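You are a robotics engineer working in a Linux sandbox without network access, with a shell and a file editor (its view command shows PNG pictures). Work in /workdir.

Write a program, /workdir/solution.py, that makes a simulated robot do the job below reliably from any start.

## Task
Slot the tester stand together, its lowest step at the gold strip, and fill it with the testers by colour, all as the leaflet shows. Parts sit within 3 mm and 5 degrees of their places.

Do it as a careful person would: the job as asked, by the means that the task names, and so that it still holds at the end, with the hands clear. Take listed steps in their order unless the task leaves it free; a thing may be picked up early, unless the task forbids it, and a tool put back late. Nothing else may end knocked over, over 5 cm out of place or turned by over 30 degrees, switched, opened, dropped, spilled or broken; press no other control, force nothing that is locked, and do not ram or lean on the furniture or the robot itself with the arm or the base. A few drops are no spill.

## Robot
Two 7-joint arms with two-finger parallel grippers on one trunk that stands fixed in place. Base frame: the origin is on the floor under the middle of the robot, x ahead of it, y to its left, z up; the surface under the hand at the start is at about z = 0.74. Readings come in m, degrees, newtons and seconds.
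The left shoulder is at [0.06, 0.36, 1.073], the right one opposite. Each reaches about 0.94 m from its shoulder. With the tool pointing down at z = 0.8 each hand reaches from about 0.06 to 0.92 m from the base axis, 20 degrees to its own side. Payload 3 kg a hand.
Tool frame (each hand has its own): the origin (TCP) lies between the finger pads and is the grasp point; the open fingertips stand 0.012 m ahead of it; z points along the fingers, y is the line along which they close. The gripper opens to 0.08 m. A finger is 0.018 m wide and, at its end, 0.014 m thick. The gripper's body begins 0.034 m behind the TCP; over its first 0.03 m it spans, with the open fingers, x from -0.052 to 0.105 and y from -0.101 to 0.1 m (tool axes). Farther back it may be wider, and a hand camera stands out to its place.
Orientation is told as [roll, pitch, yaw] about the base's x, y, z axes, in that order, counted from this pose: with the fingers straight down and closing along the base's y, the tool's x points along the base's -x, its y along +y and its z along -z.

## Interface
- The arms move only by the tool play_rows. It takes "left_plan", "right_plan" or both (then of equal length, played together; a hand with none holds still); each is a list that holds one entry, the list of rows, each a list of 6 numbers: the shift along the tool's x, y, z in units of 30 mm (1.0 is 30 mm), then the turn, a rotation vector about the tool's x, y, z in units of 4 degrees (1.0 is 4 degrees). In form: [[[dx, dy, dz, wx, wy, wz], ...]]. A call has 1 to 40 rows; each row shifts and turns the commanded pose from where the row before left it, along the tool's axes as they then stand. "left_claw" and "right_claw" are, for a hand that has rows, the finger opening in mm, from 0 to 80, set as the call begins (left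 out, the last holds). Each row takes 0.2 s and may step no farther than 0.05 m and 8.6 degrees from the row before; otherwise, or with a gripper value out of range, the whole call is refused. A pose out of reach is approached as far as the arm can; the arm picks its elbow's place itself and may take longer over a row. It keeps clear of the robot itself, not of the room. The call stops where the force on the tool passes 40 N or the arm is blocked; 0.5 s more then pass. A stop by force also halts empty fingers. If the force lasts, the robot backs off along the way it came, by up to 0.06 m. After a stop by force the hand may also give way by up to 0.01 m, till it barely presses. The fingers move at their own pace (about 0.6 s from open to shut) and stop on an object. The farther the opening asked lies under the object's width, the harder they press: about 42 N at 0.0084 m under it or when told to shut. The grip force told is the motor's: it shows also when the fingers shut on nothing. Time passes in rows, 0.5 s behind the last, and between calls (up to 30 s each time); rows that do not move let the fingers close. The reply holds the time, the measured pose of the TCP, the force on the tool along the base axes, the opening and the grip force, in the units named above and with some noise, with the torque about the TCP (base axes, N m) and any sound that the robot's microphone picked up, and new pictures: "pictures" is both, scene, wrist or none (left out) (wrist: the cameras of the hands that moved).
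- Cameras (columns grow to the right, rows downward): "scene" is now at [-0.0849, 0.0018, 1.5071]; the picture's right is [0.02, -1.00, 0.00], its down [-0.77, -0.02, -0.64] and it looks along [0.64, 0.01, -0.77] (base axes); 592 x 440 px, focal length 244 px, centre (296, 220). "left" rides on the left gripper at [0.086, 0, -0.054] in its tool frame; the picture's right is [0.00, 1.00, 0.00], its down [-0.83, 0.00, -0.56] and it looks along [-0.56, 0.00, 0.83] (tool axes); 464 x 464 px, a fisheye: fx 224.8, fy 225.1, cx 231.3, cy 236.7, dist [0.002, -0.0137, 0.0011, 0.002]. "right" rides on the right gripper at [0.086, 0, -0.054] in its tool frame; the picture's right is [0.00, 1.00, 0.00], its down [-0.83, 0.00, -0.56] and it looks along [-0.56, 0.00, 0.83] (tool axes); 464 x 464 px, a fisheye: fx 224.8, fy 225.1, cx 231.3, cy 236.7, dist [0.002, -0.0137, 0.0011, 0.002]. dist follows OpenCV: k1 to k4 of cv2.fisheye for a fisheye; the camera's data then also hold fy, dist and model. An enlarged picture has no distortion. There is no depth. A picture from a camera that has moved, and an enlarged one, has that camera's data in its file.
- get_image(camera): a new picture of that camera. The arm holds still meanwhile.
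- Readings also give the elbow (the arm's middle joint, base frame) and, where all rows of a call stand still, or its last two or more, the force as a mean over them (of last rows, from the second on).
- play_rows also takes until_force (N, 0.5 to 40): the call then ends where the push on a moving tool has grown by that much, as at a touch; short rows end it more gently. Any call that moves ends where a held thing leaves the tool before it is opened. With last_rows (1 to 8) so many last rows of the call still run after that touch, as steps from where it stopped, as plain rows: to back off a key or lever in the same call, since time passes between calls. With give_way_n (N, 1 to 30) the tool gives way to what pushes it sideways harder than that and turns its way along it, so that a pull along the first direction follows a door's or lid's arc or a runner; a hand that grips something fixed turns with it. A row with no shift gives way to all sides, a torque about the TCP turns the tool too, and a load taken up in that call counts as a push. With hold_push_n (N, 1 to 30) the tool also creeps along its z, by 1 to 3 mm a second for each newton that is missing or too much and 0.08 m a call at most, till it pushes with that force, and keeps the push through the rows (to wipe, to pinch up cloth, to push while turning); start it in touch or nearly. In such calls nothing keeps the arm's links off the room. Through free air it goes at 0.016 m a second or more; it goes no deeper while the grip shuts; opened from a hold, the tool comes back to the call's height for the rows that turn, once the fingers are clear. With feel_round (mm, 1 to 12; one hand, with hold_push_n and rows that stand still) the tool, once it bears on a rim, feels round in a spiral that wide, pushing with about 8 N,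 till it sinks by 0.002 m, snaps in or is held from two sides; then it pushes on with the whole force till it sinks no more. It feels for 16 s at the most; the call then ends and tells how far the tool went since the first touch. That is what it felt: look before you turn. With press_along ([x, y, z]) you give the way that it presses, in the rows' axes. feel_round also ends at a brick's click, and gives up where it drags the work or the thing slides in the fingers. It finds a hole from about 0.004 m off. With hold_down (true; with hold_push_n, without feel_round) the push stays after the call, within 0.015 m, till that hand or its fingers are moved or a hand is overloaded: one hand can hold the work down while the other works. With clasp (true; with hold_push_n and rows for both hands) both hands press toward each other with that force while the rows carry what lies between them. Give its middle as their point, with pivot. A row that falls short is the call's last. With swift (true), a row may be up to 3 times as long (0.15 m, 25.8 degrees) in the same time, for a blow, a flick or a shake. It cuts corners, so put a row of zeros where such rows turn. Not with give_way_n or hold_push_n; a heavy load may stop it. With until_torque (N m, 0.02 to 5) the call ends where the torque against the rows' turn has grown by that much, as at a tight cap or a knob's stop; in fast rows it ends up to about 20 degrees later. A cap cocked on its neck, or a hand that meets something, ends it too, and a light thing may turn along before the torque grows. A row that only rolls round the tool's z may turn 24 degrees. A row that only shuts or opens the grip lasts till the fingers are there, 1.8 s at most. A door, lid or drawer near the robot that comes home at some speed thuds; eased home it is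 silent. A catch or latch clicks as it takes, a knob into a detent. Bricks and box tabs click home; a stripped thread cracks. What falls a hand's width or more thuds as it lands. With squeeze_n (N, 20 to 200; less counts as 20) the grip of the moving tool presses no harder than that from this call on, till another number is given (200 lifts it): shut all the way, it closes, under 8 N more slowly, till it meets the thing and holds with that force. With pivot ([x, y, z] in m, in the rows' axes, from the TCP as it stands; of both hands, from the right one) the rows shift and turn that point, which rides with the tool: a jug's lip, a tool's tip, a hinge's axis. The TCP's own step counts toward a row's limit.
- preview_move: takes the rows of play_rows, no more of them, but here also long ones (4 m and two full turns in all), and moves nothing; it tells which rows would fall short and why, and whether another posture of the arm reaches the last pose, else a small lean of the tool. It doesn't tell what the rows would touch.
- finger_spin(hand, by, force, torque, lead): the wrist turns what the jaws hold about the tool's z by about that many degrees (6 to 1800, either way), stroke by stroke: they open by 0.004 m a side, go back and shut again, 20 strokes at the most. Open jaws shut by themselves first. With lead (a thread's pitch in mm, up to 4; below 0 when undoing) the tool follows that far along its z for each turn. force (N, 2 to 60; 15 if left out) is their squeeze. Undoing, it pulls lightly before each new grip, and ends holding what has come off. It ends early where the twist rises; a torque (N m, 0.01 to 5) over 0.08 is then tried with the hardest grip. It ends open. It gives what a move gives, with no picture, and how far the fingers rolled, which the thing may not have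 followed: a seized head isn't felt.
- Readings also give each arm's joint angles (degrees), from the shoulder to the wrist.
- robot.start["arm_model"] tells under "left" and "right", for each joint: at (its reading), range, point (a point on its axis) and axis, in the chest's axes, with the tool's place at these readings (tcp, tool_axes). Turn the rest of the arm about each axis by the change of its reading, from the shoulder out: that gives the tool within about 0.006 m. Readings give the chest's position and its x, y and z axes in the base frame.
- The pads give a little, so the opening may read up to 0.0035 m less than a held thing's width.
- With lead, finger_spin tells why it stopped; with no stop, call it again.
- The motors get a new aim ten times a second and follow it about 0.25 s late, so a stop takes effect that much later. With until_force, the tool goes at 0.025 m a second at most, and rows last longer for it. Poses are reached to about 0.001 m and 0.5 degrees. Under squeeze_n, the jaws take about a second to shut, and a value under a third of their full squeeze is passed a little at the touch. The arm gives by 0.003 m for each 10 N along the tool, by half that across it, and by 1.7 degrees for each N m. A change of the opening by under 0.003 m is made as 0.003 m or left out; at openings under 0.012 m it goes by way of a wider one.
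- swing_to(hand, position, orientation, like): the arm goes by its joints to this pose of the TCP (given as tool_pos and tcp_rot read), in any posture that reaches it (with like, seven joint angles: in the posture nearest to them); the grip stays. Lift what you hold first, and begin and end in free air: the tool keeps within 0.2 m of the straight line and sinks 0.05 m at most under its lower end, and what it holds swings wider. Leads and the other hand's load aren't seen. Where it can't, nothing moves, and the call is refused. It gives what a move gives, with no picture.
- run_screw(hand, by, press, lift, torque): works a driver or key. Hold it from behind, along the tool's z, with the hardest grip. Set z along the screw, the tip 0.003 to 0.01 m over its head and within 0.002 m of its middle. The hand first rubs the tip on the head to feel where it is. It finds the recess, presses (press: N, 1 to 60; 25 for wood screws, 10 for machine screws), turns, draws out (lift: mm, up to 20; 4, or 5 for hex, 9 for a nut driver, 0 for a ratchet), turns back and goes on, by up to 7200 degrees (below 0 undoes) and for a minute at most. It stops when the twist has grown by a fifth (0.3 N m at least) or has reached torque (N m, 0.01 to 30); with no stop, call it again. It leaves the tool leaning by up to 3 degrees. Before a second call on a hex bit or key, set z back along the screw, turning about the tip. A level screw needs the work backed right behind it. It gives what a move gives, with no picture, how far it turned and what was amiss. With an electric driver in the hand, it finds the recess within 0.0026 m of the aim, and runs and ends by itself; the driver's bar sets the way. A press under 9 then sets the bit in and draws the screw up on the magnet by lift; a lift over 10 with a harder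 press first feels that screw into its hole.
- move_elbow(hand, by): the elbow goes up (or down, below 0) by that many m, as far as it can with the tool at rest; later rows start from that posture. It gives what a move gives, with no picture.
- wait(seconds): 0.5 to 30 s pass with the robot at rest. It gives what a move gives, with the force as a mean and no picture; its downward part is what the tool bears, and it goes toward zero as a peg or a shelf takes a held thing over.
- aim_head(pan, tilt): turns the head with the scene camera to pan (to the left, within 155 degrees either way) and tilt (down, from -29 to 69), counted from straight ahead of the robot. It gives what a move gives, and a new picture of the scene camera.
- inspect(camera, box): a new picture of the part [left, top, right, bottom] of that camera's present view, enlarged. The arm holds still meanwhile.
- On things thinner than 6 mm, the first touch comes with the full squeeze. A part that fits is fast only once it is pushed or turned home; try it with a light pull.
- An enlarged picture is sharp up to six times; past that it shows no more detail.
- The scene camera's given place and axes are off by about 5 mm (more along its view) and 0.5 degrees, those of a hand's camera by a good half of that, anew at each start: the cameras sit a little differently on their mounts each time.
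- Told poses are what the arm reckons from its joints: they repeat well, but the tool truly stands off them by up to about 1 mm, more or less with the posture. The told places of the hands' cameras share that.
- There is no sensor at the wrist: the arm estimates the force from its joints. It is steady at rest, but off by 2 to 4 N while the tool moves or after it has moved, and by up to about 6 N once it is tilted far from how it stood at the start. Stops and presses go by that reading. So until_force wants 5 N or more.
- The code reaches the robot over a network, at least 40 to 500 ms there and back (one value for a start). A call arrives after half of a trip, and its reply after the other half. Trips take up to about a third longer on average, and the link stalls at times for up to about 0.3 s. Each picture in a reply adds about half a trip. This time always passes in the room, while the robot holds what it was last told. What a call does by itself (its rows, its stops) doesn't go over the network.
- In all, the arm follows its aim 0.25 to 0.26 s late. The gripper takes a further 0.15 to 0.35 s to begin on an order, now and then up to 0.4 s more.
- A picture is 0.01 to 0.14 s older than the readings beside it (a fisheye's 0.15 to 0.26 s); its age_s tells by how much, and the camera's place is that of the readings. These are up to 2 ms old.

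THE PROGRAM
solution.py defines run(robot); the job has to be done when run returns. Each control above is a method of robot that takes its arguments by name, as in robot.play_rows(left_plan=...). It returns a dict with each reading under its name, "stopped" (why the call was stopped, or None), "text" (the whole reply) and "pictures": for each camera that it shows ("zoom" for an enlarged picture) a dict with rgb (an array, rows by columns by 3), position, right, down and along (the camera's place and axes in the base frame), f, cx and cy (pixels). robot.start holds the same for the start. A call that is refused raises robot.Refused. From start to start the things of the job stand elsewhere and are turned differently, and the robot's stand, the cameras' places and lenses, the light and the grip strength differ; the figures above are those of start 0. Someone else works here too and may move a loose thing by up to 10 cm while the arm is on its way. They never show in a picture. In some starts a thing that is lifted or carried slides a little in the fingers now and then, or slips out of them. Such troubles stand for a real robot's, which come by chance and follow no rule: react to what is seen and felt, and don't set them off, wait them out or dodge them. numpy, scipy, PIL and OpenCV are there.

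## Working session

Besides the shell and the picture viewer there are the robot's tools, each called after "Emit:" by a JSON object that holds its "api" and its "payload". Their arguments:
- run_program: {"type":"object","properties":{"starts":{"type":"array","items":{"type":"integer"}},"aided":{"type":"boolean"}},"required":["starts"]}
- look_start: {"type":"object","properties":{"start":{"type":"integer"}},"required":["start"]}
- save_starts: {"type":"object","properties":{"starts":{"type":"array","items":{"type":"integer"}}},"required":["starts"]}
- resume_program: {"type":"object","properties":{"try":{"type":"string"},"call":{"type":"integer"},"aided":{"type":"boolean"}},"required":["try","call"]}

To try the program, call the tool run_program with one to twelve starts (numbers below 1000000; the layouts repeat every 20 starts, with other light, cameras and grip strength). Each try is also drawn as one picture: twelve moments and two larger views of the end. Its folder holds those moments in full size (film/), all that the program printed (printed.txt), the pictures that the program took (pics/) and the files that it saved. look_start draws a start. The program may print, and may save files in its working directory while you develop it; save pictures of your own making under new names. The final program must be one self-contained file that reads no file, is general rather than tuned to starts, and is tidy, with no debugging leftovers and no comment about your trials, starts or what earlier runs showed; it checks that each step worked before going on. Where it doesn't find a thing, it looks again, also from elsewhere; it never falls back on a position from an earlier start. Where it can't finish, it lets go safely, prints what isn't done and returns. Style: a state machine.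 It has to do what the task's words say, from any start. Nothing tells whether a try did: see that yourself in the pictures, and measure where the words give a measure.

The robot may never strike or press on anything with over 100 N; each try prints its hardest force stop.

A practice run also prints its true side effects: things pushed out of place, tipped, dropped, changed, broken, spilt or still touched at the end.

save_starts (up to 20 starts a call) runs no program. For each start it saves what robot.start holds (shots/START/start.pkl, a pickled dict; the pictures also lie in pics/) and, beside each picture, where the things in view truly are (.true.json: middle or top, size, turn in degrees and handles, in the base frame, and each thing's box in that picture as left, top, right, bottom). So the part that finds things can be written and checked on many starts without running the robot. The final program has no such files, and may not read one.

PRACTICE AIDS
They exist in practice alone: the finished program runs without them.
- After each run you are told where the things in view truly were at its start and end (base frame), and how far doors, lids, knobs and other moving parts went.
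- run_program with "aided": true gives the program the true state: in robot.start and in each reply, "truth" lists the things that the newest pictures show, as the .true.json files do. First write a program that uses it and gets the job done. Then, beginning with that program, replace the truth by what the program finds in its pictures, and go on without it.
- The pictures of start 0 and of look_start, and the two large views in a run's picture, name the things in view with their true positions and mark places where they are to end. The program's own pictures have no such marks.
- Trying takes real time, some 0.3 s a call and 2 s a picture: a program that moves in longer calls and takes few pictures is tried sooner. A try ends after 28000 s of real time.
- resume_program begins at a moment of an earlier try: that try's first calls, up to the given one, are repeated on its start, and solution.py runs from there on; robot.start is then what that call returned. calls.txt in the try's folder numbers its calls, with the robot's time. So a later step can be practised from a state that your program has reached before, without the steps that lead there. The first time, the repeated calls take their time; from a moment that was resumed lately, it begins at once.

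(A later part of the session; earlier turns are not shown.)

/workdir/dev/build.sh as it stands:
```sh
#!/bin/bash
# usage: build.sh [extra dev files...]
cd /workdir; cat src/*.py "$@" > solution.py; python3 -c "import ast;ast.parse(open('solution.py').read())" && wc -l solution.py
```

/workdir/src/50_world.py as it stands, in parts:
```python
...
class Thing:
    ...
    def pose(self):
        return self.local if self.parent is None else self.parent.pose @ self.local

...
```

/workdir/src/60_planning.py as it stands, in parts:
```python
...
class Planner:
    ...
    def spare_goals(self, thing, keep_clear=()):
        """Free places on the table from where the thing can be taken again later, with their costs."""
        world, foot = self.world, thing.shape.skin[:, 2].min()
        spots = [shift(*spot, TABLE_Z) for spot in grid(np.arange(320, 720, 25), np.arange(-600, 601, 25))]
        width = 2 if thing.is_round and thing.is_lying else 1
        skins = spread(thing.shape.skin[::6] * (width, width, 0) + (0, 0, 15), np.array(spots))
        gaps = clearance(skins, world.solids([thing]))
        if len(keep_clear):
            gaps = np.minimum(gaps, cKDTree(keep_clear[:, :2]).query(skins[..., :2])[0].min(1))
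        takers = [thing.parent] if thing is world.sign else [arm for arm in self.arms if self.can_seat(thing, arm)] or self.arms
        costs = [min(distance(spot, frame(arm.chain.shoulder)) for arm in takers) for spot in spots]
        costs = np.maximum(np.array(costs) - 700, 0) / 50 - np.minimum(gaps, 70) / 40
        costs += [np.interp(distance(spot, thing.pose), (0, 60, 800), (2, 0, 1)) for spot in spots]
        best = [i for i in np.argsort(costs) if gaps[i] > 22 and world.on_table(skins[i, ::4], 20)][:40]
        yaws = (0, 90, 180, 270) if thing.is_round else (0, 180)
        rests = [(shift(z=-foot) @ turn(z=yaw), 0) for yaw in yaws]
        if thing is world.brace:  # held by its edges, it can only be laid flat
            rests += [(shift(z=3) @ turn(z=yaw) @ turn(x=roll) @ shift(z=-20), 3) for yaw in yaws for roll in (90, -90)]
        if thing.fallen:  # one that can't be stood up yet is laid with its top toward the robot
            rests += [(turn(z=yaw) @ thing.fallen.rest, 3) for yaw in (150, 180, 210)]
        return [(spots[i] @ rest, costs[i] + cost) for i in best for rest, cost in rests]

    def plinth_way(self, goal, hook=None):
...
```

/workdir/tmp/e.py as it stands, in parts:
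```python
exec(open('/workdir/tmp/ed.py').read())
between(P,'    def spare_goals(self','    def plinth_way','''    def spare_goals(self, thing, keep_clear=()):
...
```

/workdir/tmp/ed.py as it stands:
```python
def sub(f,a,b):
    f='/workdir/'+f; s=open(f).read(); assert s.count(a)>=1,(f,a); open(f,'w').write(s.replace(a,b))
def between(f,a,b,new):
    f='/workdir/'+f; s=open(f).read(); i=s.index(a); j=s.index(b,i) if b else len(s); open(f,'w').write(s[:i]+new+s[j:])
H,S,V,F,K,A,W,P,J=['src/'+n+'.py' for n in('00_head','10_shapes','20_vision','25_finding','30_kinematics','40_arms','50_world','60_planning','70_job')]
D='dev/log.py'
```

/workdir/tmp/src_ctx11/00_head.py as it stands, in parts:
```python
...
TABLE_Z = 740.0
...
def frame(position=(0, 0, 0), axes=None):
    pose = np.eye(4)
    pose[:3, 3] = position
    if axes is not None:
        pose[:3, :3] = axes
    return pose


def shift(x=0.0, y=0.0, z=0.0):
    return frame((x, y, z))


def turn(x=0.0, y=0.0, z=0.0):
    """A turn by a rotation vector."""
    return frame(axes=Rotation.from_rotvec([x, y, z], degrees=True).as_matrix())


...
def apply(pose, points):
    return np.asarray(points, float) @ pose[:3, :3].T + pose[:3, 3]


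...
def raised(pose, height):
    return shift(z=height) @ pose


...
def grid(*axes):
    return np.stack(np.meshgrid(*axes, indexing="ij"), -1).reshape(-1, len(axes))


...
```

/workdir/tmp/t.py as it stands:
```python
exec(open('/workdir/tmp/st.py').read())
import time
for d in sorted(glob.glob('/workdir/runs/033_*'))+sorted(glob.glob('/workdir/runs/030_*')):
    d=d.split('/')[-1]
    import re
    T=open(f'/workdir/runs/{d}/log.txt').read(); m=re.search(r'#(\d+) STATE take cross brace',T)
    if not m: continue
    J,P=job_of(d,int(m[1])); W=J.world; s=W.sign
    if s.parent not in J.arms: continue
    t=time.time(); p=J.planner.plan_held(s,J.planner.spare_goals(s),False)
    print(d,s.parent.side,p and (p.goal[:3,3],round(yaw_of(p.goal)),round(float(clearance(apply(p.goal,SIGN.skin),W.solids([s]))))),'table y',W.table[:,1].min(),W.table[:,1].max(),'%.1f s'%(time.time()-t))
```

```bash
cd /workdir && cat src/50_world.py
```

```text
# ---------------------------------------------------------------------------------------------------
# The things of the job, and where they are
# ---------------------------------------------------------------------------------------------------

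# The leaflet's steps from the top one down, each from left to right as seen from the gold strip.
LEAFLET_ROWS = (
    ("spray", SPRAY, BOTTLE_POCKETS, ("pink", "purple", "teal", "black")),
    ("dropper", DROPPER, BOTTLE_POCKETS, ("brown", "red", "orange", "blue")),
    ("pot", POT, POT_POCKETS, ("white", "yellow", "green")),
)
TESTER_MATERIALS = {"black": "black sign", "brown": "brown walnut"}
POCKET_FLOOR = 4
SEATED_WITHIN = 5.5  # the most that any point of a seated thing may seem to stand too high
UPRIGHT_WITHIN = 7   # and the most that it may seem to lean
MOST_FAILURES = 12   # for one thing


@dataclass
class Grip:
    tool: np.ndarray  # the tool's pose in the thing's frame
    width: float      # the gap between the fingers when they hold it
    opening: float    # the gap while they go round it
    cost: float = 0.0
    lying: bool = False  # whether it is for a thing on its side

    @property
    def release(self):
        return self.width + (6 if self.lying else 8)

    def squared(self, local):
        """A thing's pose in the fingers, set midway between the pads and square to them."""
        return nudge(change_of(local @ self.tool) * (1, 0, 1, 0, 1, 0)) @ inverse(self.tool)


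@dataclass(eq=False)
class Thing:
    name: str
    shape: Shape
    looks: Looks = None
    grips: list = ()
    turns: tuple = (0,)       # turns about its upright axis that leave it the same
    seat: np.ndarray = None   # its place on the plinth
    depth: float = 0.0        # how far it slides down into that place
    bite: float = 0.0         # the last stretch of that, over which it can no longer catch
    supports: tuple = ()      # the things that take it there
    entry: tuple = ()         # poses, counted from the seat, by which it goes in
    parent: object = None     # the plinth, the rack or the arm that bears it; None on the table
    local: np.ndarray = None  # its pose on the parent; None while it is not found
    fallen: Looks = None      # how a tester shows on its side
    grip: Grip = None         # how the fingers hold it
    grasped: np.ndarray = None  # its pose in the fingers when they shut, or after it last slid in them
    lost_at: np.ndarray = None  # its last pose before it went missing
    failures: int = 0         # steps with it that went wrong
    bad_tries: tuple = ()     # the arm, grip and turn of each of those
    catches: int = 0          # times that it caught on its way in

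    @property
    def pose(self):
        return self.local if self.parent is None else self.parent.pose @ self.local

    @property
    def is_round(self):
        return isinstance(self.shape, Turned)

    @property
    def is_lying(self):
        return tilt_of(self.pose) > 45

    @property
    def upright_grips(self):
        return [grip for grip in self.grips if not grip.lying]

    def set(self, pose, parent=None):
        self.parent, self.local = parent, pose if parent is None else inverse(parent.pose) @ pose

    def hold(self, arm, grip, pose):
        self.parent, self.grip = arm, grip
        self.local = self.grasped = grip.squared(inverse(arm.pose) @ pose)

    def forget(self):
        self.lost_at = self.pose
        self.parent = self.local = None

    def height_over(self, pose, goal):
        """How far the thing at pose stands over the goal, at its worst point."""
        points = np.zeros((1, 3)) if self.is_round else self.shape.skin
        return float((apply(pose, points) - apply(goal, points))[:, 2].max())

    def is_seated_at(self, pose):
        """Whether a thing that was put in its seat stands right at the measured pose."""
        return self.height_over(pose, self.pose) < SEATED_WITHIN and tilt_of(pose) < UPRIGHT_WITHIN


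def corner_first(along, height, tilt):
    """A cheek tipped over the front corner of its tenon."""
    return shift(along - 80, 0, height - 14) @ turn(y=-tilt) @ shift(80, 0, 14)


def make_parts(plinth):
    """The stand's parts, in the order in which they go on."""
    cheek_grips = [Grip(tool_pose((along, 0, height), yaw, lean), 9, 26, cost) for along, height, yaw, lean, cost in
                   ((31, 64, 0, 20, 0), (24, 70, 0, 11, 0.5), (24, 76, 0, 20, 1.2), (24, 76, 0, 30, 1.4), (24, 76, 180, -24, 1.6))]
    # The corner dips into the slot and slides up to its end; then the rest of the tenon is sure to fit.
    entry = (corner_first(4, 20, 4), corner_first(4, 8, 4), corner_first(-1.2, 8, 4), corner_first(-1.2, 7, 0))
    cheeks = tuple(Thing(f"{side} cheek", CHEEK, None, cheek_grips, (0,), shift(x, 5) @ turn(z=90), 14, 10, (plinth,), entry)
                   for side, x in (("left", -CHEEK_X), ("right", CHEEK_X)))
    brace_grips = [Grip(tool_pose((-50, 0, 30), 0, lean), 6, 24, abs(lean) / 50) for lean in (0, 12, -10)]
    brace_grips += [Grip(shift(-70, side * 10.2, 20) @ turn(x=-side * 90) @ DOWN, 40, 54, lying=True) for side in (1, -1)]
    brace = Thing("cross brace", BRACE, None, brace_grips, (0, 180), shift(0, 10, 12), 40, 16, cheeks)
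    sign_grips = [Grip(tool_pose((-55, 0, 89), 0, 20), 6, 24)]
    sign = Thing("header sign", SIGN, None, sign_grips, (0, 180), shift(0, 92, 99), 36, 10, cheeks)
    shelves = []
    for name, (middle, height) in zip(("pot shelf", "middle shelf", "top shelf"), STEPS):
        shape, webs = (POT_SHELF, (-32, 32)) if name == "pot shelf" else (BOTTLE_SHELF, (0, -50, 50))
        grips = [Grip(tool_pose((x, 0, 17.2), 90), 26.5, 35, abs(x) / 100) for x in webs]
        shelves.append(Thing(name, shape, shelf_looks(shape), grips, (0, 180), shift(0, middle + 5, height), 12, 8, cheeks))
    return [*cheeks, brace, *shelves, sign]


def tester_grips(shape):
    """By the cap from above; on its side, aslant by the cap to stand it up, or by the body to lay it elsewhere."""
    (height, width), slants = ((31, 39.5), (36, 48)) if shape is POT else ((69.5, 18.5), (45, 55))
    grips = [Grip(tool_pose((x, 0, height), 0, lean), width, width + 13, cost)
             for x, lean, cost in ((0, 20, 0), (0, 28, 0.2), (0, 10, 0.25), (0, 0, 0.5), (-5, 45, 1.6), (0, -35, 1.6))]
    grips += [Grip(tool_pose((-3, 0, height + (3 if shape is POT else 1)), 0, lean), width, width + 13, 0, True) for lean in slants]
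    body = 2 * shape.radius - 0.5
    from_side = [tool_pose((-3, 0, 0.35 * shape.height + 5), 0, 90) @ turn(z=roll) for roll in (0, 180)]
    grips += [Grip(tool, body, body + 13, 0, True) for tool in from_side]
    if shape is POT:
        grips += [Grip(tool_pose((0, 0, 20.5), 0, 90) @ turn(z=roll), 40.5, 54, 0.3, True) for roll in (90, -90)]
    return grips


def make_testers(shelves):
    """The testers, in the order in which they go in."""
    testers = []
    for (kind, shape, pockets, colours), shelf in zip(LEAFLET_ROWS, shelves[::-1]):
        for x, colour in zip(pockets, colours):
            materials = TESTER_MATERIALS.get(colour, colour)
            testers.append(Thing(f"{colour} {kind}", shape, tester_looks(shape, materials), tester_grips(shape),
                                 tuple(range(0, 360, 15)), shelf.seat @ shift(x, 0, POCKET_FLOOR), 12 - POCKET_FLOOR, 0, (shelf,),
                                 fallen=lying_looks(shape, materials)))
    return testers


class World:
    """What is known of the table, kept up to date from the pictures."""

    def __init__(self):
        self.plinth = Thing("plinth", PLINTH, PLINTH_LOOKS)
        self.rack = Thing("rack", RACK, RACK_LOOKS)
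        self.leaflet = Thing("leaflet", LEAFLET, LEAFLET_LOOKS)
        self.parts = make_parts(self.plinth)
        self.cheeks, self.brace, self.shelves, self.sign = self.parts[:2], self.parts[2], self.parts[3:6], self.parts[6]
        self.racked = [*self.cheeks, self.brace, self.sign]
        self.testers = make_testers(self.shelves)
        self.things = [self.plinth, self.rack, self.leaflet] + self.parts + self.testers
        self.table = None  # the outline of the table's top

    def children(self, parent):
        return [thing for thing in self.things if thing.parent is parent and thing.local is not None]

    def missing(self):
        return [thing for thing in self.things if thing.local is None]

    def unseated(self):
        return [thing for thing in self.parts + self.testers if thing.parent is not self.plinth]

    def waiting(self):
        """What is still to be seated, in order; a tester that was given up doesn't hold up the others."""
        return [thing for thing in self.unseated() if not (thing.is_round and thing.failures >= MOST_FAILURES)]

    def sought(self):
        """The thing that has to be found before the work goes on, or None: the next one, or one that was dropped."""
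        waiting = self.waiting()
        return next((thing for thing in waiting if thing.local is None and (thing is waiting[0] or thing.grip)), None)

    def held(self):
        return [thing for thing in self.things if isinstance(thing.parent, Arm)]

    def note_losses(self):
        for thing in self.held():
            if thing.parent.is_empty:
                thing.forget()

    def frame_of(self, root):
        """The root with the flat parts that it bears."""
        return [root] + [child for child in self.children(root) if not child.is_round]

    def loose_testers(self):
        return [thing for thing in self.children(None) if thing.is_round]

    def solids(self, without=()):
        return [solid for thing in self.things if thing.local is not None and thing not in without
                for solid in moved(thing.shape.solids, thing.pose)]

    def on_table(self, points, margin):
        return all(cv2.pointPolygonTest(self.table, (float(x), float(y)), True) > margin for x, y, *_ in points)

    def area_round(self, pose, reach):
        return overlap(self.table, rectangle(-reach, reach, -reach, reach) + pose[:2, 3])

    def fit_group(self, members, root, views, prior, jumps=2):
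        """Measure the pose of root by the edges of members, which are root itself or things that it bears."""
        shape = Shape()
        for member in members:
            shape.add(member.shape, inverse(root.pose) @ member.pose)
        return fit_pose(shape, views, root.pose, prior, self.solids(members), jumps=jumps)

    def measure(self, thing, views, within=5.0):
        """Measure a thing that stands on the table, with all that it bears."""
        if thing.is_round:
            return fit_pose(thing.shape, views, thing.pose, (within, within, 0, 0, 0, 0), self.solids([thing]))
        return self.fit_group(self.frame_of(thing), thing, views, (within, within, 0, 0, 0, 1 + within / 5), 2 + (within > 10))

    def align(self, view):
        """Set a far camera right against the stand, for one picture."""
        fit = self.fit_group(self.frame_of(self.plinth), self.plinth, [view], (3, 3, 3, 0.1, 0.1, 0.2))
        if fit.quality > 0.5:
            view.pose = self.plinth.pose @ inverse(fit.pose) @ view.pose
        return view

    def measure_seat(self, thing, seat, view):
        """Where a thing's seat is, judged by the parts that take it."""
        members = thing.supports if thing.is_round else self.frame_of(self.plinth)
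        fit = self.fit_group(members, self.plinth, [view], (1.2, 1.2, 1.2, 0, 0, 0.3), jumps=1)
        return (fit.pose if fit.quality > 0.4 else self.plinth.pose) @ seat

    def measure_hold(self, thing, views):
        """Measure how a thing sits in the fingers; tells whether the pictures show it there."""
        arm, blockers, best = thing.parent, self.solids([thing]), None
        if arm.is_empty:
            return False
        start, pivot = arm.pose @ thing.grasped, inverse(thing.grasped)
        for drop, slide, twist in ((0, 1.2, 0.5), (6, 5, 2), (18, 5, 2), (6, 10, 14)):
            fit = fit_pose(thing.shape, views, raised(start, -drop), (slide, 1, slide, 0.5, twist, 0.5), blockers, pivot)
            if best is None or fit.beats(best):
                best = fit
            if best.quality > 0.85:
                break
        thing.set(best.pose, arm)
        square = thing.grip.squared(thing.local)
        if best.quality > 0.5 and (distance(best.pose, start) > 3 or angle_between(best.pose, start) > 1.5):
            thing.grasped = square
        if len(views) > 1:  # how it lies across the fingers is for the hand's own camera to tell
            across = (0, 0.8, 0, 0.2, 0, 0.2)
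            thing.set(fit_pose(thing.shape, views[:1], arm.pose @ square, across, blockers, inverse(square), jumps=1).pose, arm)
        return best.quality > 0.3

    def measure_seated(self, thing, views, seat):
        """Measure a thing that should be in its seat, but may be perched on it or lean out of it."""
        blockers, half = self.solids([thing]), thing.depth / 2
        fit = fit_pose(thing.shape, views, seat, (1.5, 1.5, 3, 1, 1, 1), blockers)
        others = []
        if fit.quality < 0.85:
            others += [fit_pose(thing.shape, views, raised(seat, half), (3, 3, half, 2, 3, 1), blockers, jumps=3)]
        if fit.quality < 0.6 and thing.is_round:
            others += [fit_pose(thing.shape, views, raised(seat, half) @ turn(*lean), (2, 2, 2, 5, 5, 0), blockers, jumps=3)
                       for lean in circle(20, 8)]
        other = max(others, key=lambda other: other.quality, default=fit)
        return other if other.beats(fit) else fit

    def note_perched(self, things, view):
        """Count seated things as loose again where they show lifted out of their seats; tells whether any does."""
        for thing in things:
            fit = self.measure_seated(thing, [view], thing.pose)
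            if fit.quality > 0.55 and not thing.is_seated_at(fit.pose):
                thing.set(fit.pose)
        return any(thing.parent is not self.plinth for thing in things)

    def find(self, thing, views, near=None, upright=False):
        """Look for a thing on the table, or on its part near a pose; tells whether it was found."""
        if thing in self.racked:
            return thing.local is not None
        area = self.table if near is None else self.area_round(near, 150)
        blockers = self.solids([thing] + self.children(thing))
        found = thing.looks.find(views, blockers, area)
        if thing.fallen and not upright and (not found or found[0][0] < 0.6):
            found += [(0.85 * merit, pose) for merit, pose in thing.fallen.find(views, blockers, area)]
        if thing in self.shelves:
            found = [(merit, pose) for merit, pose in found if shelf_kind(views, pose) is thing.shape]
        merit, pose = max(found, key=lambda item: item[0], default=(0, None))
        if merit < 0.3:
            return False
        thing.set(pose)
        if thing is self.rack:
            for part, (_, slot) in zip(self.racked, RACK_SLOTS):
                if part.local is None:
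                    part.parent, part.local = thing, slot
        return True

    def landings(self, thing):
        """Where to look for a thing that left the fingers, before the bare table is searched."""
        if thing.grip is None:
            return []
        if thing in self.racked:
            return [thing.lost_at, self.rack.pose, self.plinth.pose]
        seat = self.plinth.pose @ thing.seat
        return [seat] if distance(thing.lost_at, seat) < 150 else []

    def find_dropped(self, thing, views, near):
        """Look for a thing at its seat, and for a board also at its slot and near a pose; tells whether it was found."""
        fits = [self.measure_seated(thing, views, self.plinth.pose @ thing.seat)]
        if thing in self.racked:
            blockers, area = self.solids([thing]), self.area_round(near, 250)
            slot = self.rack.pose @ RACK_SLOTS[self.racked.index(thing)][1]
            starts = [slot @ shift(along, 0, abs(along) / 2) @ turn(y=-along / 4) for along in (0, -15, 15)]
            for looks in board_looks(thing.shape, "sign black" if thing is self.sign else "wood"):
                starts += [pose for _, pose in looks.find(views, blockers, area)[:1]]
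            fits += [fit_pose(thing.shape, views, start, (8, 2, 4, 3, 3, 1), blockers, jumps=3) for start in starts]
        fit = max(fits, key=lambda fit: fit.quality * min(fit.count, 300))
        if fit.quality > 0.45:
            on_rack = clearance(apply(fit.pose, thing.shape.skin), moved(RACK.solids, self.rack.pose)) < 3
            thing.set(fit.pose, self.rack if on_rack else None)
        return fit.quality > 0.45

    def track(self, thing, view, least_shown=0.0):
        """Follow a thing that stands on the table in a new picture; tells whether the picture shows it."""
        fit = self.measure(thing, [view])
        if fit.count < 25 or fit.shown < least_shown:
            return False
        if thing.is_lying:
            return self.find(thing, [view], near=thing.pose)
        if fit.quality < 0.6 and not thing.is_round:
            wide = self.measure(thing, [view], within=16)
            fit = wide if wide.beats(fit) else fit
        by_colour = thing.is_round and thing.pose[2, 3] < TABLE_Z + 20  # testers on the table differ by that alone
        if fit.quality > 0.5 and (not by_colour or thing.looks.score([view], fit.pose, self.solids([thing])) > 0.3):
            thing.set(fit.pose)
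            return True
        if thing in (self.plinth, self.rack):
            return self.find_loaded(thing, [view], fit)
        return self.find(thing, [view], near=thing.pose, upright=fit.quality > 0.5)

    def find_loaded(self, thing, views, here):
        """Look all round its last place for the plinth or the rack, with what it bears; here is its fit at that place."""
        former, fits = thing.pose, []
        by_colour = thing.looks.find(views, self.solids([thing] + self.children(thing)), self.table)
        for start in [shift(*offset) @ former for offset in np.r_[circle(40, 6), circle(80, 12)]] + [pose for _, pose in by_colour]:
            thing.set(start)
            fits.append(self.measure(thing, views, within=20))
        fit = max(fits, key=lambda fit: fit.quality ** 3 * fit.count)
        fit = fit if fit.quality > 0.55 and fit.beats(here) else here
        thing.set(fit.pose if fit.quality > 0.4 else former)
        return fit.quality > 0.4

    def track_around(self, point, view, target):
        """Follow the target and what stands near the point; tells whether the picture shows the target."""
        shown = self.track(target, view)
        for thing in self.children(None):
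            if thing not in (target, self.leaflet) and np.linalg.norm(thing.pose[:2, 3] - point[:2]) < 200:
                self.track(thing, view, least_shown=0.7 if thing.is_round else 0.3)
        return shown
```

```bash
cd /workdir && cat src/00_head.py src/40_arms.py && cat tmp/st.py && cat dev/drop.py dev/parts_only.py
```

```text
"""Slot the tester stand together and fill it with the testers, as its leaflet shows.

The job runs as a state machine (class Job). Things are found by their colours and then measured by
fitting their edges in the pictures; each one is measured again in the fingers and in its seat.
Lengths are in millimetres and angles in degrees; a pose is a 4 x 4 matrix in the base frame.
"""
from dataclasses import dataclass
from functools import cache, cached_property

import cv2
import numpy as np
from scipy.optimize import least_squares
from scipy.spatial import cKDTree
from scipy.spatial.transform import Rotation

TABLE_Z = 740.0


# ---------------------------------------------------------------------------------------------------
# Poses
# ---------------------------------------------------------------------------------------------------

def frame(position=(0, 0, 0), axes=None):
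    pose = np.eye(4)
    pose[:3, 3] = position
    if axes is not None:
        pose[:3, :3] = axes
    return pose


def shift(x=0.0, y=0.0, z=0.0):
    return frame((x, y, z))


def turn(x=0.0, y=0.0, z=0.0):
    """A turn by a rotation vector."""
    return frame(axes=Rotation.from_rotvec([x, y, z], degrees=True).as_matrix())


def nudge(change):
    """The pose for six numbers: a shift and a rotation vector."""
    return shift(*change[:3]) @ turn(*change[3:6])


def change_of(pose):
    """The six numbers of a pose; the reverse of nudge."""
    return np.r_[pose[:3, 3], Rotation.from_matrix(pose[:3, :3]).as_rotvec(degrees=True)]


def inverse(pose):
    return frame(-pose[:3, :3].T @ pose[:3, 3], pose[:3, :3].T)


def apply(pose, points):
    return np.asarray(points, float) @ pose[:3, :3].T + pose[:3, 3]


def yaw_of(pose):
    """How far a pose is turned about the vertical, judged by its y axis."""
    return np.degrees(np.arctan2(-pose[0, 1], pose[1, 1]))


def tilt_of(pose):
    return np.degrees(np.arccos(np.clip(pose[2, 2], -1, 1)))


def raised(pose, height):
    return shift(z=height) @ pose


def distance(a, b):
    return float(np.linalg.norm(a[:3, 3] - b[:3, 3]))


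def angle_between(a, b):
    return float(np.linalg.norm(change_of(inverse(a) @ b)[3:]))


def unit(vectors):
    vectors = np.asarray(vectors, float)
    return vectors / np.maximum(np.linalg.norm(vectors, axis=-1, keepdims=True), 1e-9)


def grid(*axes):
    return np.stack(np.meshgrid(*axes, indexing="ij"), -1).reshape(-1, len(axes))


def slab(x0, x1, y0, y1, z, step=22):
    return grid(*[np.linspace(a, b, int((b - a) / step) + 1) for a, b in ((x0, x1), (y0, y1))], [z])


def circle(radius, count=24, centre=(0, 0)):
    angles = np.arange(count) * 2 * np.pi / count
    return np.c_[np.cos(angles), np.sin(angles)] * radius + centre


def rectangle(x0, x1, y0, y1):
    return np.array([(x0, y0), (x1, y0), (x1, y1), (x0, y1)], float)


# ---------------------------------------------------------------------------------------------------
# Driving the robot
# ---------------------------------------------------------------------------------------------------

class Stopped(Exception):
    """A move that should have been free met something, or lost what it carried."""


class Link:
    """The robot's controls, and its latest readings."""

    def __init__(self, robot):
        self.robot, self.reply = robot, robot.start

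    def call(self, control, **arguments):
        self.reply = getattr(self.robot, control)(**arguments)
        return self.reply

    def close_up(self, camera, whole, points, hand=()):
        """The part of a camera's whole view that shows the points, enlarged."""
        pixels = np.clip(whole.pixels(points), 0, whole.size)
        reply = self.robot.inspect(camera=camera, box=[int(value) for value in (*pixels.min(0), *pixels.max(0))])
        return View(reply["pictures"]["zoom"], inverse(whole.told) @ whole.pose, hand)


class Arm:
    """One arm: its readings, its moves, its camera and what it holds."""

    def __init__(self, link, side):
        start = link.robot.start
        chest = frame(np.array(start["chest position"]) * 1000, np.array(start["chest axes"]).T)
        self.link, self.side = link, side
        self.chain = Chain(start["arm_model"][side], chest)
        self.aim = self.pose
        self.camera_correction = np.eye(4)

    def reading(self, name):
        return np.array(self.link.reply[f"{self.side}_{name}"], float)

    @property
    def pose(self):
        axes = Rotation.from_euler("xyz", self.reading("tcp_rot"), degrees=True).as_matrix()
        return frame(self.reading("tool_pos") * 1000, axes) @ DOWN

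    @property
    def joints(self):
        return self.reading("joint angles")

    @property
    def gap(self):
        return float(self.reading("finger_gap")) * 1000

    @property
    def is_empty(self):
        """Whether the fingers have shut on nothing."""
        return self.gap < 2

    @property
    def solids(self):
        """The hand and the forearm."""
        limbs = [Solid(frame(middle), np.full(3, 50.0)) for middle in self.chain.limbs(self.joints[None])[0]]
        return moved(fingers(self.gap) + PALM + CAMERA_AND_WRIST, self.pose) + limbs

    def play(self, rows, opening=None, **options):
        """Play rows of changes in mm and degrees; tells whether they ran to their end."""
        if opening is not None:
            options[f"{self.side}_claw"] = float(opening)
        rows = (np.array(rows) / (30, 30, 30, 4, 4, 4)).tolist()
        return not self.link.call("play_rows", **{f"{self.side}_plan": [rows]}, **options)["stopped"]

    def glide(self, *poses, step=45, rest=0, **options):
        """Go through the poses in straight lines; with until_force, tells whether the tool met nothing."""
        rows, here = [], self.aim
        for pose in poses:
            change = change_of(inverse(here) @ pose)
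            count = int(max(np.linalg.norm(change[:3]) / step, np.linalg.norm(change[3:]) / 8)) + 1
            stations = [nudge(change * k / count) for k in range(count + 1)]
            rows += [change_of(inverse(a) @ b) for a, b in zip(stations, stations[1:])]
            here = pose
        rows += [np.zeros(6)] * rest
        through = all(self.play(rows[k:k + 40], **options) for k in range(0, len(rows), 40))
        self.note_arrival(here)
        if not through and "until_force" not in options:
            raise Stopped(self.link.reply["stopped"])
        return through

    def set_fingers(self, opening):
        self.play([np.zeros(6)], opening)

    def feel_for_pocket(self):
        """Push down lightly and feel round till the held thing sinks in."""
        self.play([np.zeros(6)] * 3, hold_push_n=10, feel_round=3, press_along=(-self.aim[2, :3]).tolist())
        self.aim = self.pose

    def drag(self, way, push):
        """Press the fingertips on what they touch, and draw it along the way (x, y) in short steps."""
        goal = self.pose[:2, 3] + way
        for _ in range(int(np.linalg.norm(way) / 8) + 12):
            force, left = self.reading("contact_force")[2], goal - self.pose[:2, 3]
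            if np.linalg.norm(left) < 3:
                break
            along = unit(left) * min(np.linalg.norm(left), 8) * (force > 0.7 * push)
            step = np.r_[along, np.clip((force - push) / 3.5, -5, 2)]
            self.aim = shift(*step) @ self.aim
            if not self.play([np.r_[step @ self.aim[:3, :3] / 3, 0, 0, 0]] * 3):
                raise Stopped(self.link.reply["stopped"])
        self.glide(raised(self.pose, 3), raised(self.pose, 20), step=6)

    def swing(self, poses, joints):
        """Go by the joints to the last of the poses, in free air; through them in rows if the robot finds no way."""
        end = poses[-1]
        angles = Rotation.from_matrix((end @ inverse(DOWN))[:3, :3]).as_euler("xyz", degrees=True)
        try:
            self.link.call("swing_to", hand=self.side, position=(end[:3, 3] / 1000).tolist(),
                           orientation=angles.tolist(), like=np.array(joints).tolist())
            self.note_arrival(end)
        except self.link.robot.Refused:
            self.glide(*poses)
        if self.link.reply["stopped"] or distance(self.pose, end) > 10:
            raise Stopped(self.link.reply["stopped"])

    def note_arrival(self, pose):
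        """Rows go on from the pose last commanded, unless the tool was kept from it."""
        miss = change_of(inverse(pose) @ self.pose)
        self.aim = pose if np.linalg.norm(miss[:3]) < 1.5 and np.linalg.norm(miss[3:]) < 0.8 else self.pose

    def look(self, *poses, **options):
        """Go through the poses, come to rest and take a picture."""
        self.glide(*poses, rest=2, pictures="wrist", **options)
        return View(self.link.reply["pictures"][self.side], self.camera_correction,
                    moved(fingers(self.gap) + PALM, self.pose))
# load a Job from a job_###.pkl (offline)
exec(open('/workdir/dev/dbg.py').read())
np.set_printoptions(precision=1,suppress=True,linewidth=200)
class R:
    class Refused(Exception): pass
def set_arm(a,pose,gap=None):
    j=a.chain.solve([pose])[0][0]; ang=Rotation.from_matrix((pose@inverse(DOWN))[:3,:3]).as_euler('xyz',degrees=True)
    a.link.reply=dict(a.link.reply,**{a.side+'_tool_pos':pose[:3,3]/1000,a.side+'_tcp_rot':ang,a.side+'_joint angles':j}); a.aim=pose
    if gap is not None: a.link.reply[a.side+'_finger_gap']=gap/1000
def job_of(d,n):
    st=pickle.load(open(f'/workdir/runs/{d}/job_{n:03d}.pkl','rb')); s=int(d.split('start')[1])%20
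    r=R(); r.start=pickle.load(open(f'/workdir/shots/{s}/start.pkl','rb')); r.start.update(st['start']); J=Job(r)
    nm=lambda p:getattr(p,'name',getattr(p,'side',None)); P={nm(x):x for x in J.world.things+J.arms}; P[None]=None
    for k,(l,p,f) in st['things'].items(): P[k].local,P[k].parent,P[k].grasped,P[k].grip=l,P[p],l,(P[k].grips or [None])[0]
    for a,c,m in zip(J.arms,st['corr'],st['aim']): a.camera_correction=c; set_arm(a,m)
    J.scene_correction,J.world.table,J.workplace=st['scene'],st['table'].reshape(-1,2),st['workplace']
    return J,P

# DEV: let a board go while it is lifted
def dev_setup(J):
    seed=int(abs(J.left.pose[0,3]*100+J.right.pose[1,3]*1000+J.head_eye[0]*1e4))
    rng=np.random.default_rng(seed); W=J.world
    target=W.brace
    height=float(rng.choice([35,60,100])); off=rng.normal(size=2)*15; take=J.take; done=[]
    def dropping():
        nxt=take()
        if J.plan.thing is target and target.parent is J.plan.arm and not done:
            done.append(1); arm=J.plan.arm; L('DROP',target.name,height); print('DROP',target.name,height)
            arm.glide(shift(*off,height)@arm.aim@turn(x=rng.normal()*6,z=rng.normal()*10))
            try: arm.glide(raised(arm.aim,120),opening=arm.gap+4)
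            except Stopped: pass
            arm.aim=arm.pose; arm.set_fingers(0)
            raise Stopped('dev')
        return nxt
    J.take=dropping
_waiting=World.waiting
def waiting(self):
    w=_waiting(self)
    return w if (w and not w[0].is_round) else []
World.waiting=waiting
```

```bash
cd /workdir && cat src/10_shapes.py
```

```text
# ---------------------------------------------------------------------------------------------------
# Shapes: edges for the cameras, solids for hiding and for keeping clear
# ---------------------------------------------------------------------------------------------------

@dataclass
class Solid:
    """A box, its upright edges rounded by radius (a cylinder where it has no width of its own)."""
    pose: np.ndarray
    half: np.ndarray
    radius: float = 0.0

    def moved(self, pose):
        return Solid(pose @ self.pose, self.half, self.radius)

    @property
    def extent(self):
        return self.half + (self.radius, self.radius, 0)

    def distance(self, points):
        excess = np.abs((points - self.pose[:3, 3]) @ self.pose[:3, :3]) - self.half
        x, y, z = excess[..., 0], excess[..., 1], excess[..., 2]
        side = np.hypot(np.maximum(x, 0), np.maximum(y, 0)) + np.minimum(np.maximum(x, y), 0) - self.radius
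        return np.hypot(np.maximum(side, 0), np.maximum(z, 0)) + np.minimum(np.maximum(side, z), 0)

    def hides(self, eye, points, grow=0.0):
        """Which of the points lie behind this solid as seen from eye."""
        start = (eye - self.pose[:3, 3]) @ self.pose[:3, :3]
        ray = (points - eye) @ self.pose[:3, :3]
        ray = np.where(np.abs(ray) < 1e-9, 1e-9, ray)
        near, far = (-self.extent - grow - start) / ray, (self.extent + grow - start) / ray
        enter, leave = np.minimum(near, far).max(-1), np.maximum(near, far).min(-1)
        return (enter < leave) & (enter < 1) & (leave > 0)

    def skin(self, step):
        """Points all over the surface."""
        points = grid(*[np.linspace(-e, e, int(np.ceil(2 * e / step)) + 1) for e in self.extent])
        points = points[(np.abs(points) > self.extent - 1e-6).any(1)]
        if self.radius:
            points[:, :2] *= np.minimum(1, self.radius / np.maximum(np.hypot(*points[:, :2].T), 1e-6))[:, None]
        return apply(self.pose, points)


def box(x0, x1, y0, y1, z0, z1):
    low, high = np.array([x0, y0, z0], float), np.array([x1, y1, z1], float)
    return Solid(frame((low + high) / 2), np.abs(high - low) / 2)


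def cylinder(radius, z0, z1):
    return Solid(shift(z=(z0 + z1) / 2), np.array([0, 0, abs(z1 - z0) / 2]), radius)


def moved(solids, pose):
    return [solid.moved(pose) for solid in solids]


def clearance(points, solids):
    """The least distance from each set of points (last axis but one) to the solids."""
    least = np.full(points.shape[:-2], 200.0)
    low, high = points.reshape(-1, 3).min(0), points.reshape(-1, 3).max(0)
    for solid in solids:
        reach = np.abs(solid.pose[:3, :3]) @ solid.extent + 60
        if (solid.pose[:3, 3] > low - reach).all() and (solid.pose[:3, 3] < high + reach).all():
            least = np.minimum(least, solid.distance(points).min(-1))
    return least


class Shape:
    """A flat-faced part. Each edge sample is a point, a tangent and the normals of its two faces."""

    def __init__(self, solids=()):
        self.solids = list(solids)
        self.samples = np.zeros((0, 4, 3))

    def line(self, a, b, face, other_face, step=4.0, least=1):
        a, b = np.array(a, float), np.array(b, float)
        count = max(least, int(np.linalg.norm(b - a) / step))
        shares = (np.arange(count) + 1) / (count + 1) if least > 1 else (np.arange(count) + 0.5) / count
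        rows = [(a + share * (b - a), unit(b - a), face, other_face) for share in shares]
        self.samples = np.concatenate([self.samples, np.array(rows, float)])

    def prism(self, outline, low, high, upright=False):
        """An anticlockwise outline in x, y drawn out along z, or (upright) one in x, z drawn out along y."""
        order = [0, 2, 1] if upright else [0, 1, 2]
        outline = np.array(outline, float)
        sides = np.roll(outline, -1, 0) - outline
        normals = np.c_[unit(sides[:, ::-1] * (1, -1)), np.zeros(len(sides))][:, order]
        axis = np.eye(3)[2][order]
        for i, (corner, side) in enumerate(zip(outline, sides)):
            ends = [np.r_[corner, level][order] for level in (low, high)]
            self.line(*ends, normals[i - 1], normals[i], step=3.0, least=4)
            if np.hypot(*side) > 4:
                for end, face in zip(ends, (-axis, axis)):
                    self.line(end, end + np.r_[side, 0][order], normals[i], face)
        return self

    def rim(self, outline, z, up=1):
        """The outline of an opening or an inlay in a level face."""
        for a, b in zip(outline, np.roll(outline, -1, 0)):
            self.line((*a, z), (*b, z), (0, 0, up), (0, 0, up), step=3.0)
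        return self

    def add(self, other, pose):
        samples = other.samples @ pose[:3, :3].T
        samples[:, 0] += pose[:3, 3]
        self.samples = np.concatenate([self.samples, samples])
        self.solids += moved(other.solids, pose)
        return self

    def edges(self, eye):
        """Points and tangents of the edges that show from eye."""
        points, tangents = self.samples[:, 0], self.samples[:, 1]
        facing = np.einsum("nk,nfk->nf", unit(eye - points), self.samples[:, 2:])
        grazing = (facing.min(1) > 0) & (facing.min(1) < 0.06)
        seen = (facing.max(1) > 0.01) & ~grazing
        for solid in self.solids:
            seen &= ~solid.hides(eye, points + 0.3 * self.samples[:, 2:].sum(1), grow=-0.1)
        return points[seen], tangents[seen]

    @cached_property
    def skin(self):
        return np.concatenate([solid.skin(10) for solid in self.solids])


class Turned(Shape):
    """A round part, by its outline of (radius, z) from the foot up; its colour changes at the heights in bands."""

    def __init__(self, outline, bands, solids):
        super().__init__(solids)
        self.outline, self.bands = np.array(outline, float), bands
        self.radius, self.height = self.outline.max(0)

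    def edges(self, eye):
        corners, sides = self.outline[:-1], np.diff(self.outline, axis=0)
        bearing, span = np.arctan2(eye[1], eye[0]), np.hypot(*eye[:2])
        slant = sides[:, 1] * corners[:, 0] + sides[:, 0] * (eye[2] - corners[:, 1])
        limbs = np.arccos(np.clip(slant / np.maximum(sides[:, 1] * span, 1e-6), -1, 1))  # how far round each side shows
        samples = [(0, 0, 0, 0, 0, 0)]  # radius, z and angle, and the tangent outward, upward and round
        for index, (corner, side, limb) in enumerate(zip(corners, sides, limbs)):
            count = int(np.hypot(*side) / 2.5 + 0.3) * (0.2 < limb < np.pi - 0.2)
            samples += [(*(corner + side * (k + 0.5) / count), way * limb, *unit(side), 0) for k in range(count) for way in (-1, 1)]
            first, last = sorted((limbs[index - 1], limb))
            first = 0.0 if corner[1] in self.bands else first
            count = int((last - first) * corner[0] / 1.5 + 0.5)
            samples += [(*corner, way * (first + (last - first) * (k + 0.5) / count), 0, 0, 1) for k in range(count) for way in (-1, 1)]
        radius, z, angle, outward, upward, around = np.array(samples[1:]).T
        cos, sin = np.cos(bearing + angle), np.sin(bearing + angle)
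        points = np.c_[radius * cos, radius * sin, z]
        tangents = np.c_[outward * cos - around * sin, outward * sin + around * cos, upward]
        rays = points[:, None] + unit(eye - points)[:, None] * np.arange(1, 90, 1.5)[:, None]
        inside = np.interp(rays[..., 2], self.outline[:, 1], self.outline[:, 0]) - np.hypot(rays[..., 0], rays[..., 1])
        seen = inside.max(1) < 0.2
        return points[seen], tangents[seen]


CHAMFER = 1.5
CHEEK_X = 108.3  # how far each cheek stands from the stand's middle
STEPS = ((-73, 20), (-15, 52), (43, 84))  # middle and height of the cheek's steps


def tab(middle, width, foot, height):
    """The outline of a chamfered tab, from right to left."""
    right, left, top, ease = middle + width / 2, middle - width / 2, foot + height, CHAMFER
    return [(right, foot), (right, top - ease), (right - ease, top), (left + ease, top), (left, top - ease), (left, foot)]


def notch(middle, width, mouth, depth):
    """The outline of a notch with a chamfered mouth, from right to left; it opens upward if depth > 0."""
    right, left, ease = middle + width / 2, middle - width / 2, np.sign(depth) * CHAMFER
    return [(right + CHAMFER, mouth), (right, mouth - ease), (right, mouth - depth),
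            (left, mouth - depth), (left, mouth - ease), (left - CHAMFER, mouth)]


def make_cheek():
    """x runs from the low front to the post at the back; z = 0 is the shoulder above the tenon."""
    outline = [(-102, 0), (-80, 0), (-80, -12.5), (-78.5, -14), (78.5, -14), (80, -12.5), (80, 0), (102, 0), (102, 135)]
    outline += notch(87, 7, 135, 22) + [(72, 135)]
    solids = [box(-80, 80, -4.5, 4.5, -14, 0), box(72, 102, -4.5, 4.5, 0, 135)]
    for middle, height in STEPS[::-1]:
        outline += [(middle + 29, height)] + (notch(5, 7, height, 20) if height == 52 else [])
        outline += tab(middle, 20, height, 12) + [(middle - 29, height)]
        solids += [box(middle - 29, middle + 29, -4.5, 4.5, 0, height),
                   box(middle - 10, middle + 10, -4.5, 4.5, height, height + 11)]
    return Shape(solids).prism(outline, -4.5, 4.5, upright=True)


def make_board(height, notch_depth):
    """The brace or the sign, standing on its notched edge."""
    outline = [(-125, 0)] + notch(-CHEEK_X, 10, 0, -notch_depth)[::-1] + notch(CHEEK_X, 10, 0, -notch_depth)[::-1]
    outline += [(125, 0), (125, height), (-125, height)]
    return Shape([box(-125, 125, -3, 3, 0, height)]).prism(outline, -3, 3, upright=True)


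def make_shelf(pockets, radius):
    shape = Shape([box(-125, 125, -27, 27, 0, 12)]).prism(rectangle(-125, 125, -27, 27), 0, 12)
    for x in (-CHEEK_X, CHEEK_X):
        hole = rectangle(x - 5, x + 5, -10.5, 10.5)
        shape.rim(hole, 12).rim(hole, 0, up=-1)
    for x in pockets:
        shape.rim(circle(radius, 32, (x, 0)), 12)
    return shape


def make_plinth():
    """z = 0 is the top; the gold strip runs along the front, at -y."""
    shape = Shape([box(-135, 135, -112, 112, -26, 0)]).prism(rectangle(-135, 135, -112, 112), -26, 0)
    for x in (-CHEEK_X, CHEEK_X):
        shape.rim(rectangle(x - 5, x + 5, -75.5, 85.5), 0)
    shape.rim(rectangle(-90, 90, -110, -100), 0)
    x, y, z = shape.samples[:, 0].T
    shape.samples = shape.samples[(y > -111) | (abs(x) > 94) | (z < -1)]  # the strip outshines the edge beside it
    return shape


BOTTLE_POCKETS, POT_POCKETS = (-75, -25, 25, 75), (-64.1, 0, 64.1)
PLINTH, CHEEK, BRACE, SIGN = make_plinth(), make_cheek(), make_board(40, 20), make_board(110, 14)
BOTTLE_SHELF, POT_SHELF = make_shelf(BOTTLE_POCKETS, 14.85), make_shelf(POT_POCKETS, 21)
BOTTLE = [(0, 0), (13.1, 0), (13.8, 0.7), (13.8, 51.5), (9.5, 57), (9.5, 58)]
SPRAY = Turned(BOTTLE + [(9.5, 69.2), (9.6, 87), (8.6, 88), (0, 88)], (58, 69.2), [cylinder(14, 0, 55), cylinder(9.5, 55, 88)])
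DROPPER = Turned(BOTTLE + [(9.5, 70), (5.1, 70), (5.1, 77), (5.8, 84), (5.2, 88.3), (2.5, 89.2), (0, 89.2)], (58, 70),
                 [cylinder(14, 0, 55), cylinder(9.5, 55, 70), cylinder(6, 70, 89)])
POT = Turned([(0, 0), (18.7, 0), (20.2, 1.5), (20.2, 40), (19.2, 41), (0, 41)], (), [cylinder(20, 0, 41)])
RACK = Shape([box(-135, 135, -95, 95, -20, 0)]).prism(rectangle(-135, 135, -95, 95), -20, 0)
RACK_SLOTS = ((CHEEK, shift(y=75)), (CHEEK, shift(y=25)), (BRACE, shift(0, -25, -14)), (SIGN, shift(0, -75, -14)))

LEAFLET_FACE = turn(y=30)
LEAFLET = Shape([box(0, 195, -212, 212, 0, 4), box(35, 195, -212, 212, 0, 45)])
LEAFLET.add(Shape([box(0, 4, -212, 212, 0, 304)]).prism(rectangle(0, 4, -212, 212), 0, 304), LEAFLET_FACE)
```

```bash
cd /workdir && cat > tmp/e1.py <<'EOF'
exec(open('/workdir/tmp/ed.py').read())
sub(P,"""        spots = [shift(*spot, TABLE_Z) for spot in grid(np.arange(320, 720, 25), np.arange(-600, 601, 25))]
""","""        spots = grid(np.arange(320, 720, 25), np.arange(-600, 601, 25), (0,) if thing.is_round else (0, 90))
        spots = [shift(x, y, TABLE_Z) @ turn(z=yaw) for x, y, yaw in spots]
""")
EOF
python3 tmp/e1.py && dev/build.sh dev/log.py dev/drop.py dev/parts_only.py && timeout 550 python3 tmp/t.py
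```

```text
2149 solution.py
033_start145 left (array([545., 600., 740.]), 0, 200) table y -674.0 726.0 0.4 s
033_start155 left (array([445., 525., 740.]), 180, 200) table y -726.0 670.0 0.3 s
033_start158 right (array([ 670., -425.,  740.]), 0, 200) table y -630.0 774.0 0.3 s
033_start300 left (array([570., 600., 740.]), 0, 73) table y -674.0 718.0 0.3 s
033_start301 left (array([420., 575., 740.]), -90, 78) table y -570.0 826.0 0.3 s
033_start302 left (array([595., 575., 740.]), 0, 85) table y -694.0 722.0 0.3 s
033_start303 right (array([ 645., -450.,  740.]), 0, 200) table y -610.0 782.0 0.3 s
033_start304 left (array([620., 500., 740.]), 0, 200) table y -770.0 618.0 0.3 s
033_start305 left (array([545., 600., 740.]), 0, 200) table y -678.0 706.0 0.3 s
033_start306 left (array([570., 600., 740.]), 0, 200) table y -730.0 678.0 0.3 s
033_start307 left (array([470., 600., 740.]), -90, 64) table y -646.0 774.0 0.3 s
033_start308 left (array([620., 575., 740.]), 0, 200) table y -726.0 682.0 0.3 s
030_start141 left (array([420., 575., 740.]), -90, 78) table y -582.0 830.0 0.3 s
030_start142 left (array([595., 575., 740.]), 0, 83) table y -694.0 710.0 0.3 s
030_start143 right (array([ 645., -450.,  740.]), 0, 200) table y -630.0 782.0 0.3 s
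030_start144 left (array([620., 500., 740.]), 0, 200) table y -794.0 642.0 0.3 s
030_start145 left (array([545., 600., 740.]), 0, 200) table y -674.0 726.0 0.4 s
030_start147 left (array([520., 600., 740.]), -90, 62) table y -638.0 782.0 0.3 s
030_start148 left (array([620., 575., 740.]), 0, 200) table y -742.0 674.0 0.4 s
030_start152 left (array([620., 500., 740.]), 0, 200) table y -722.0 666.0 0.4 s
030_start155 left (array([445., 525., 740.]), 180, 95) table y -726.0 670.0 0.3 s
030_start157 left (array([595., 575., 740.]), 0, 200) table y -722.0 678.0 0.3 s
030_start158 right (array([ 670., -425.,  740.]), 0, 200) table y -630.0 774.0 0.3 s
030_start166 left (array([570., 600., 740.]), 0, 200) table y -742.0 662.0 0.3 s
```

```bash
cd /workdir && cat > tmp/e1.py <<'EOF'
exec(open('/workdir/tmp/ed.py').read())
sub(P,"""        return [(spots[i] @ rest, costs[i] + cost) for i in best for rest, cost in rests]
""","""        if thing.parent in self.arms:  # as a last resort, it is set down as it hangs in the fingers
            hang = frame(axes=thing.pose[:3, :3])
            rests += [(raised(hang, -apply(hang, thing.shape.skin)[:, 2].min()), 12)]
        return [(spots[i] @ rest, costs[i] + cost) for i in best for rest, cost in rests]
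""")
EOF
python3 tmp/e1.py && dev/build.sh dev/log.py dev/drop.py dev/parts_only.py && timeout 550 python3 tmp/t.py | head -12
```

```text
2152 solution.py
033_start145 left (array([545., 600., 740.]), 0, 200) table y -674.0 726.0 0.5 s
033_start155 left (array([445., 525., 740.]), 180, 200) table y -726.0 670.0 0.5 s
033_start158 right (array([ 670., -425.,  740.]), 0, 200) table y -630.0 774.0 0.3 s
033_start300 left (array([570., 600., 740.]), 0, 73) table y -674.0 718.0 0.3 s
033_start301 left (array([420., 575., 740.]), -90, 78) table y -570.0 826.0 0.4 s
033_start302 left (array([595., 575., 740.]), 0, 85) table y -694.0 722.0 0.4 s
033_start303 right (array([ 645., -450.,  740.]), 0, 200) table y -610.0 782.0 0.3 s
033_start304 left (array([620., 500., 740.]), 0, 200) table y -770.0 618.0 0.3 s
033_start305 left (array([545., 600., 740.]), 0, 200) table y -678.0 706.0 0.4 s
033_start306 left (array([570., 600., 740.]), 0, 200) table y -730.0 678.0 0.4 s
033_start307 left (array([470., 600., 740.]), -90, 64) table y -646.0 774.0 0.3 s
033_start308 left (array([620., 575., 740.]), 0, 200) table y -726.0 682.0 0.3 s
```

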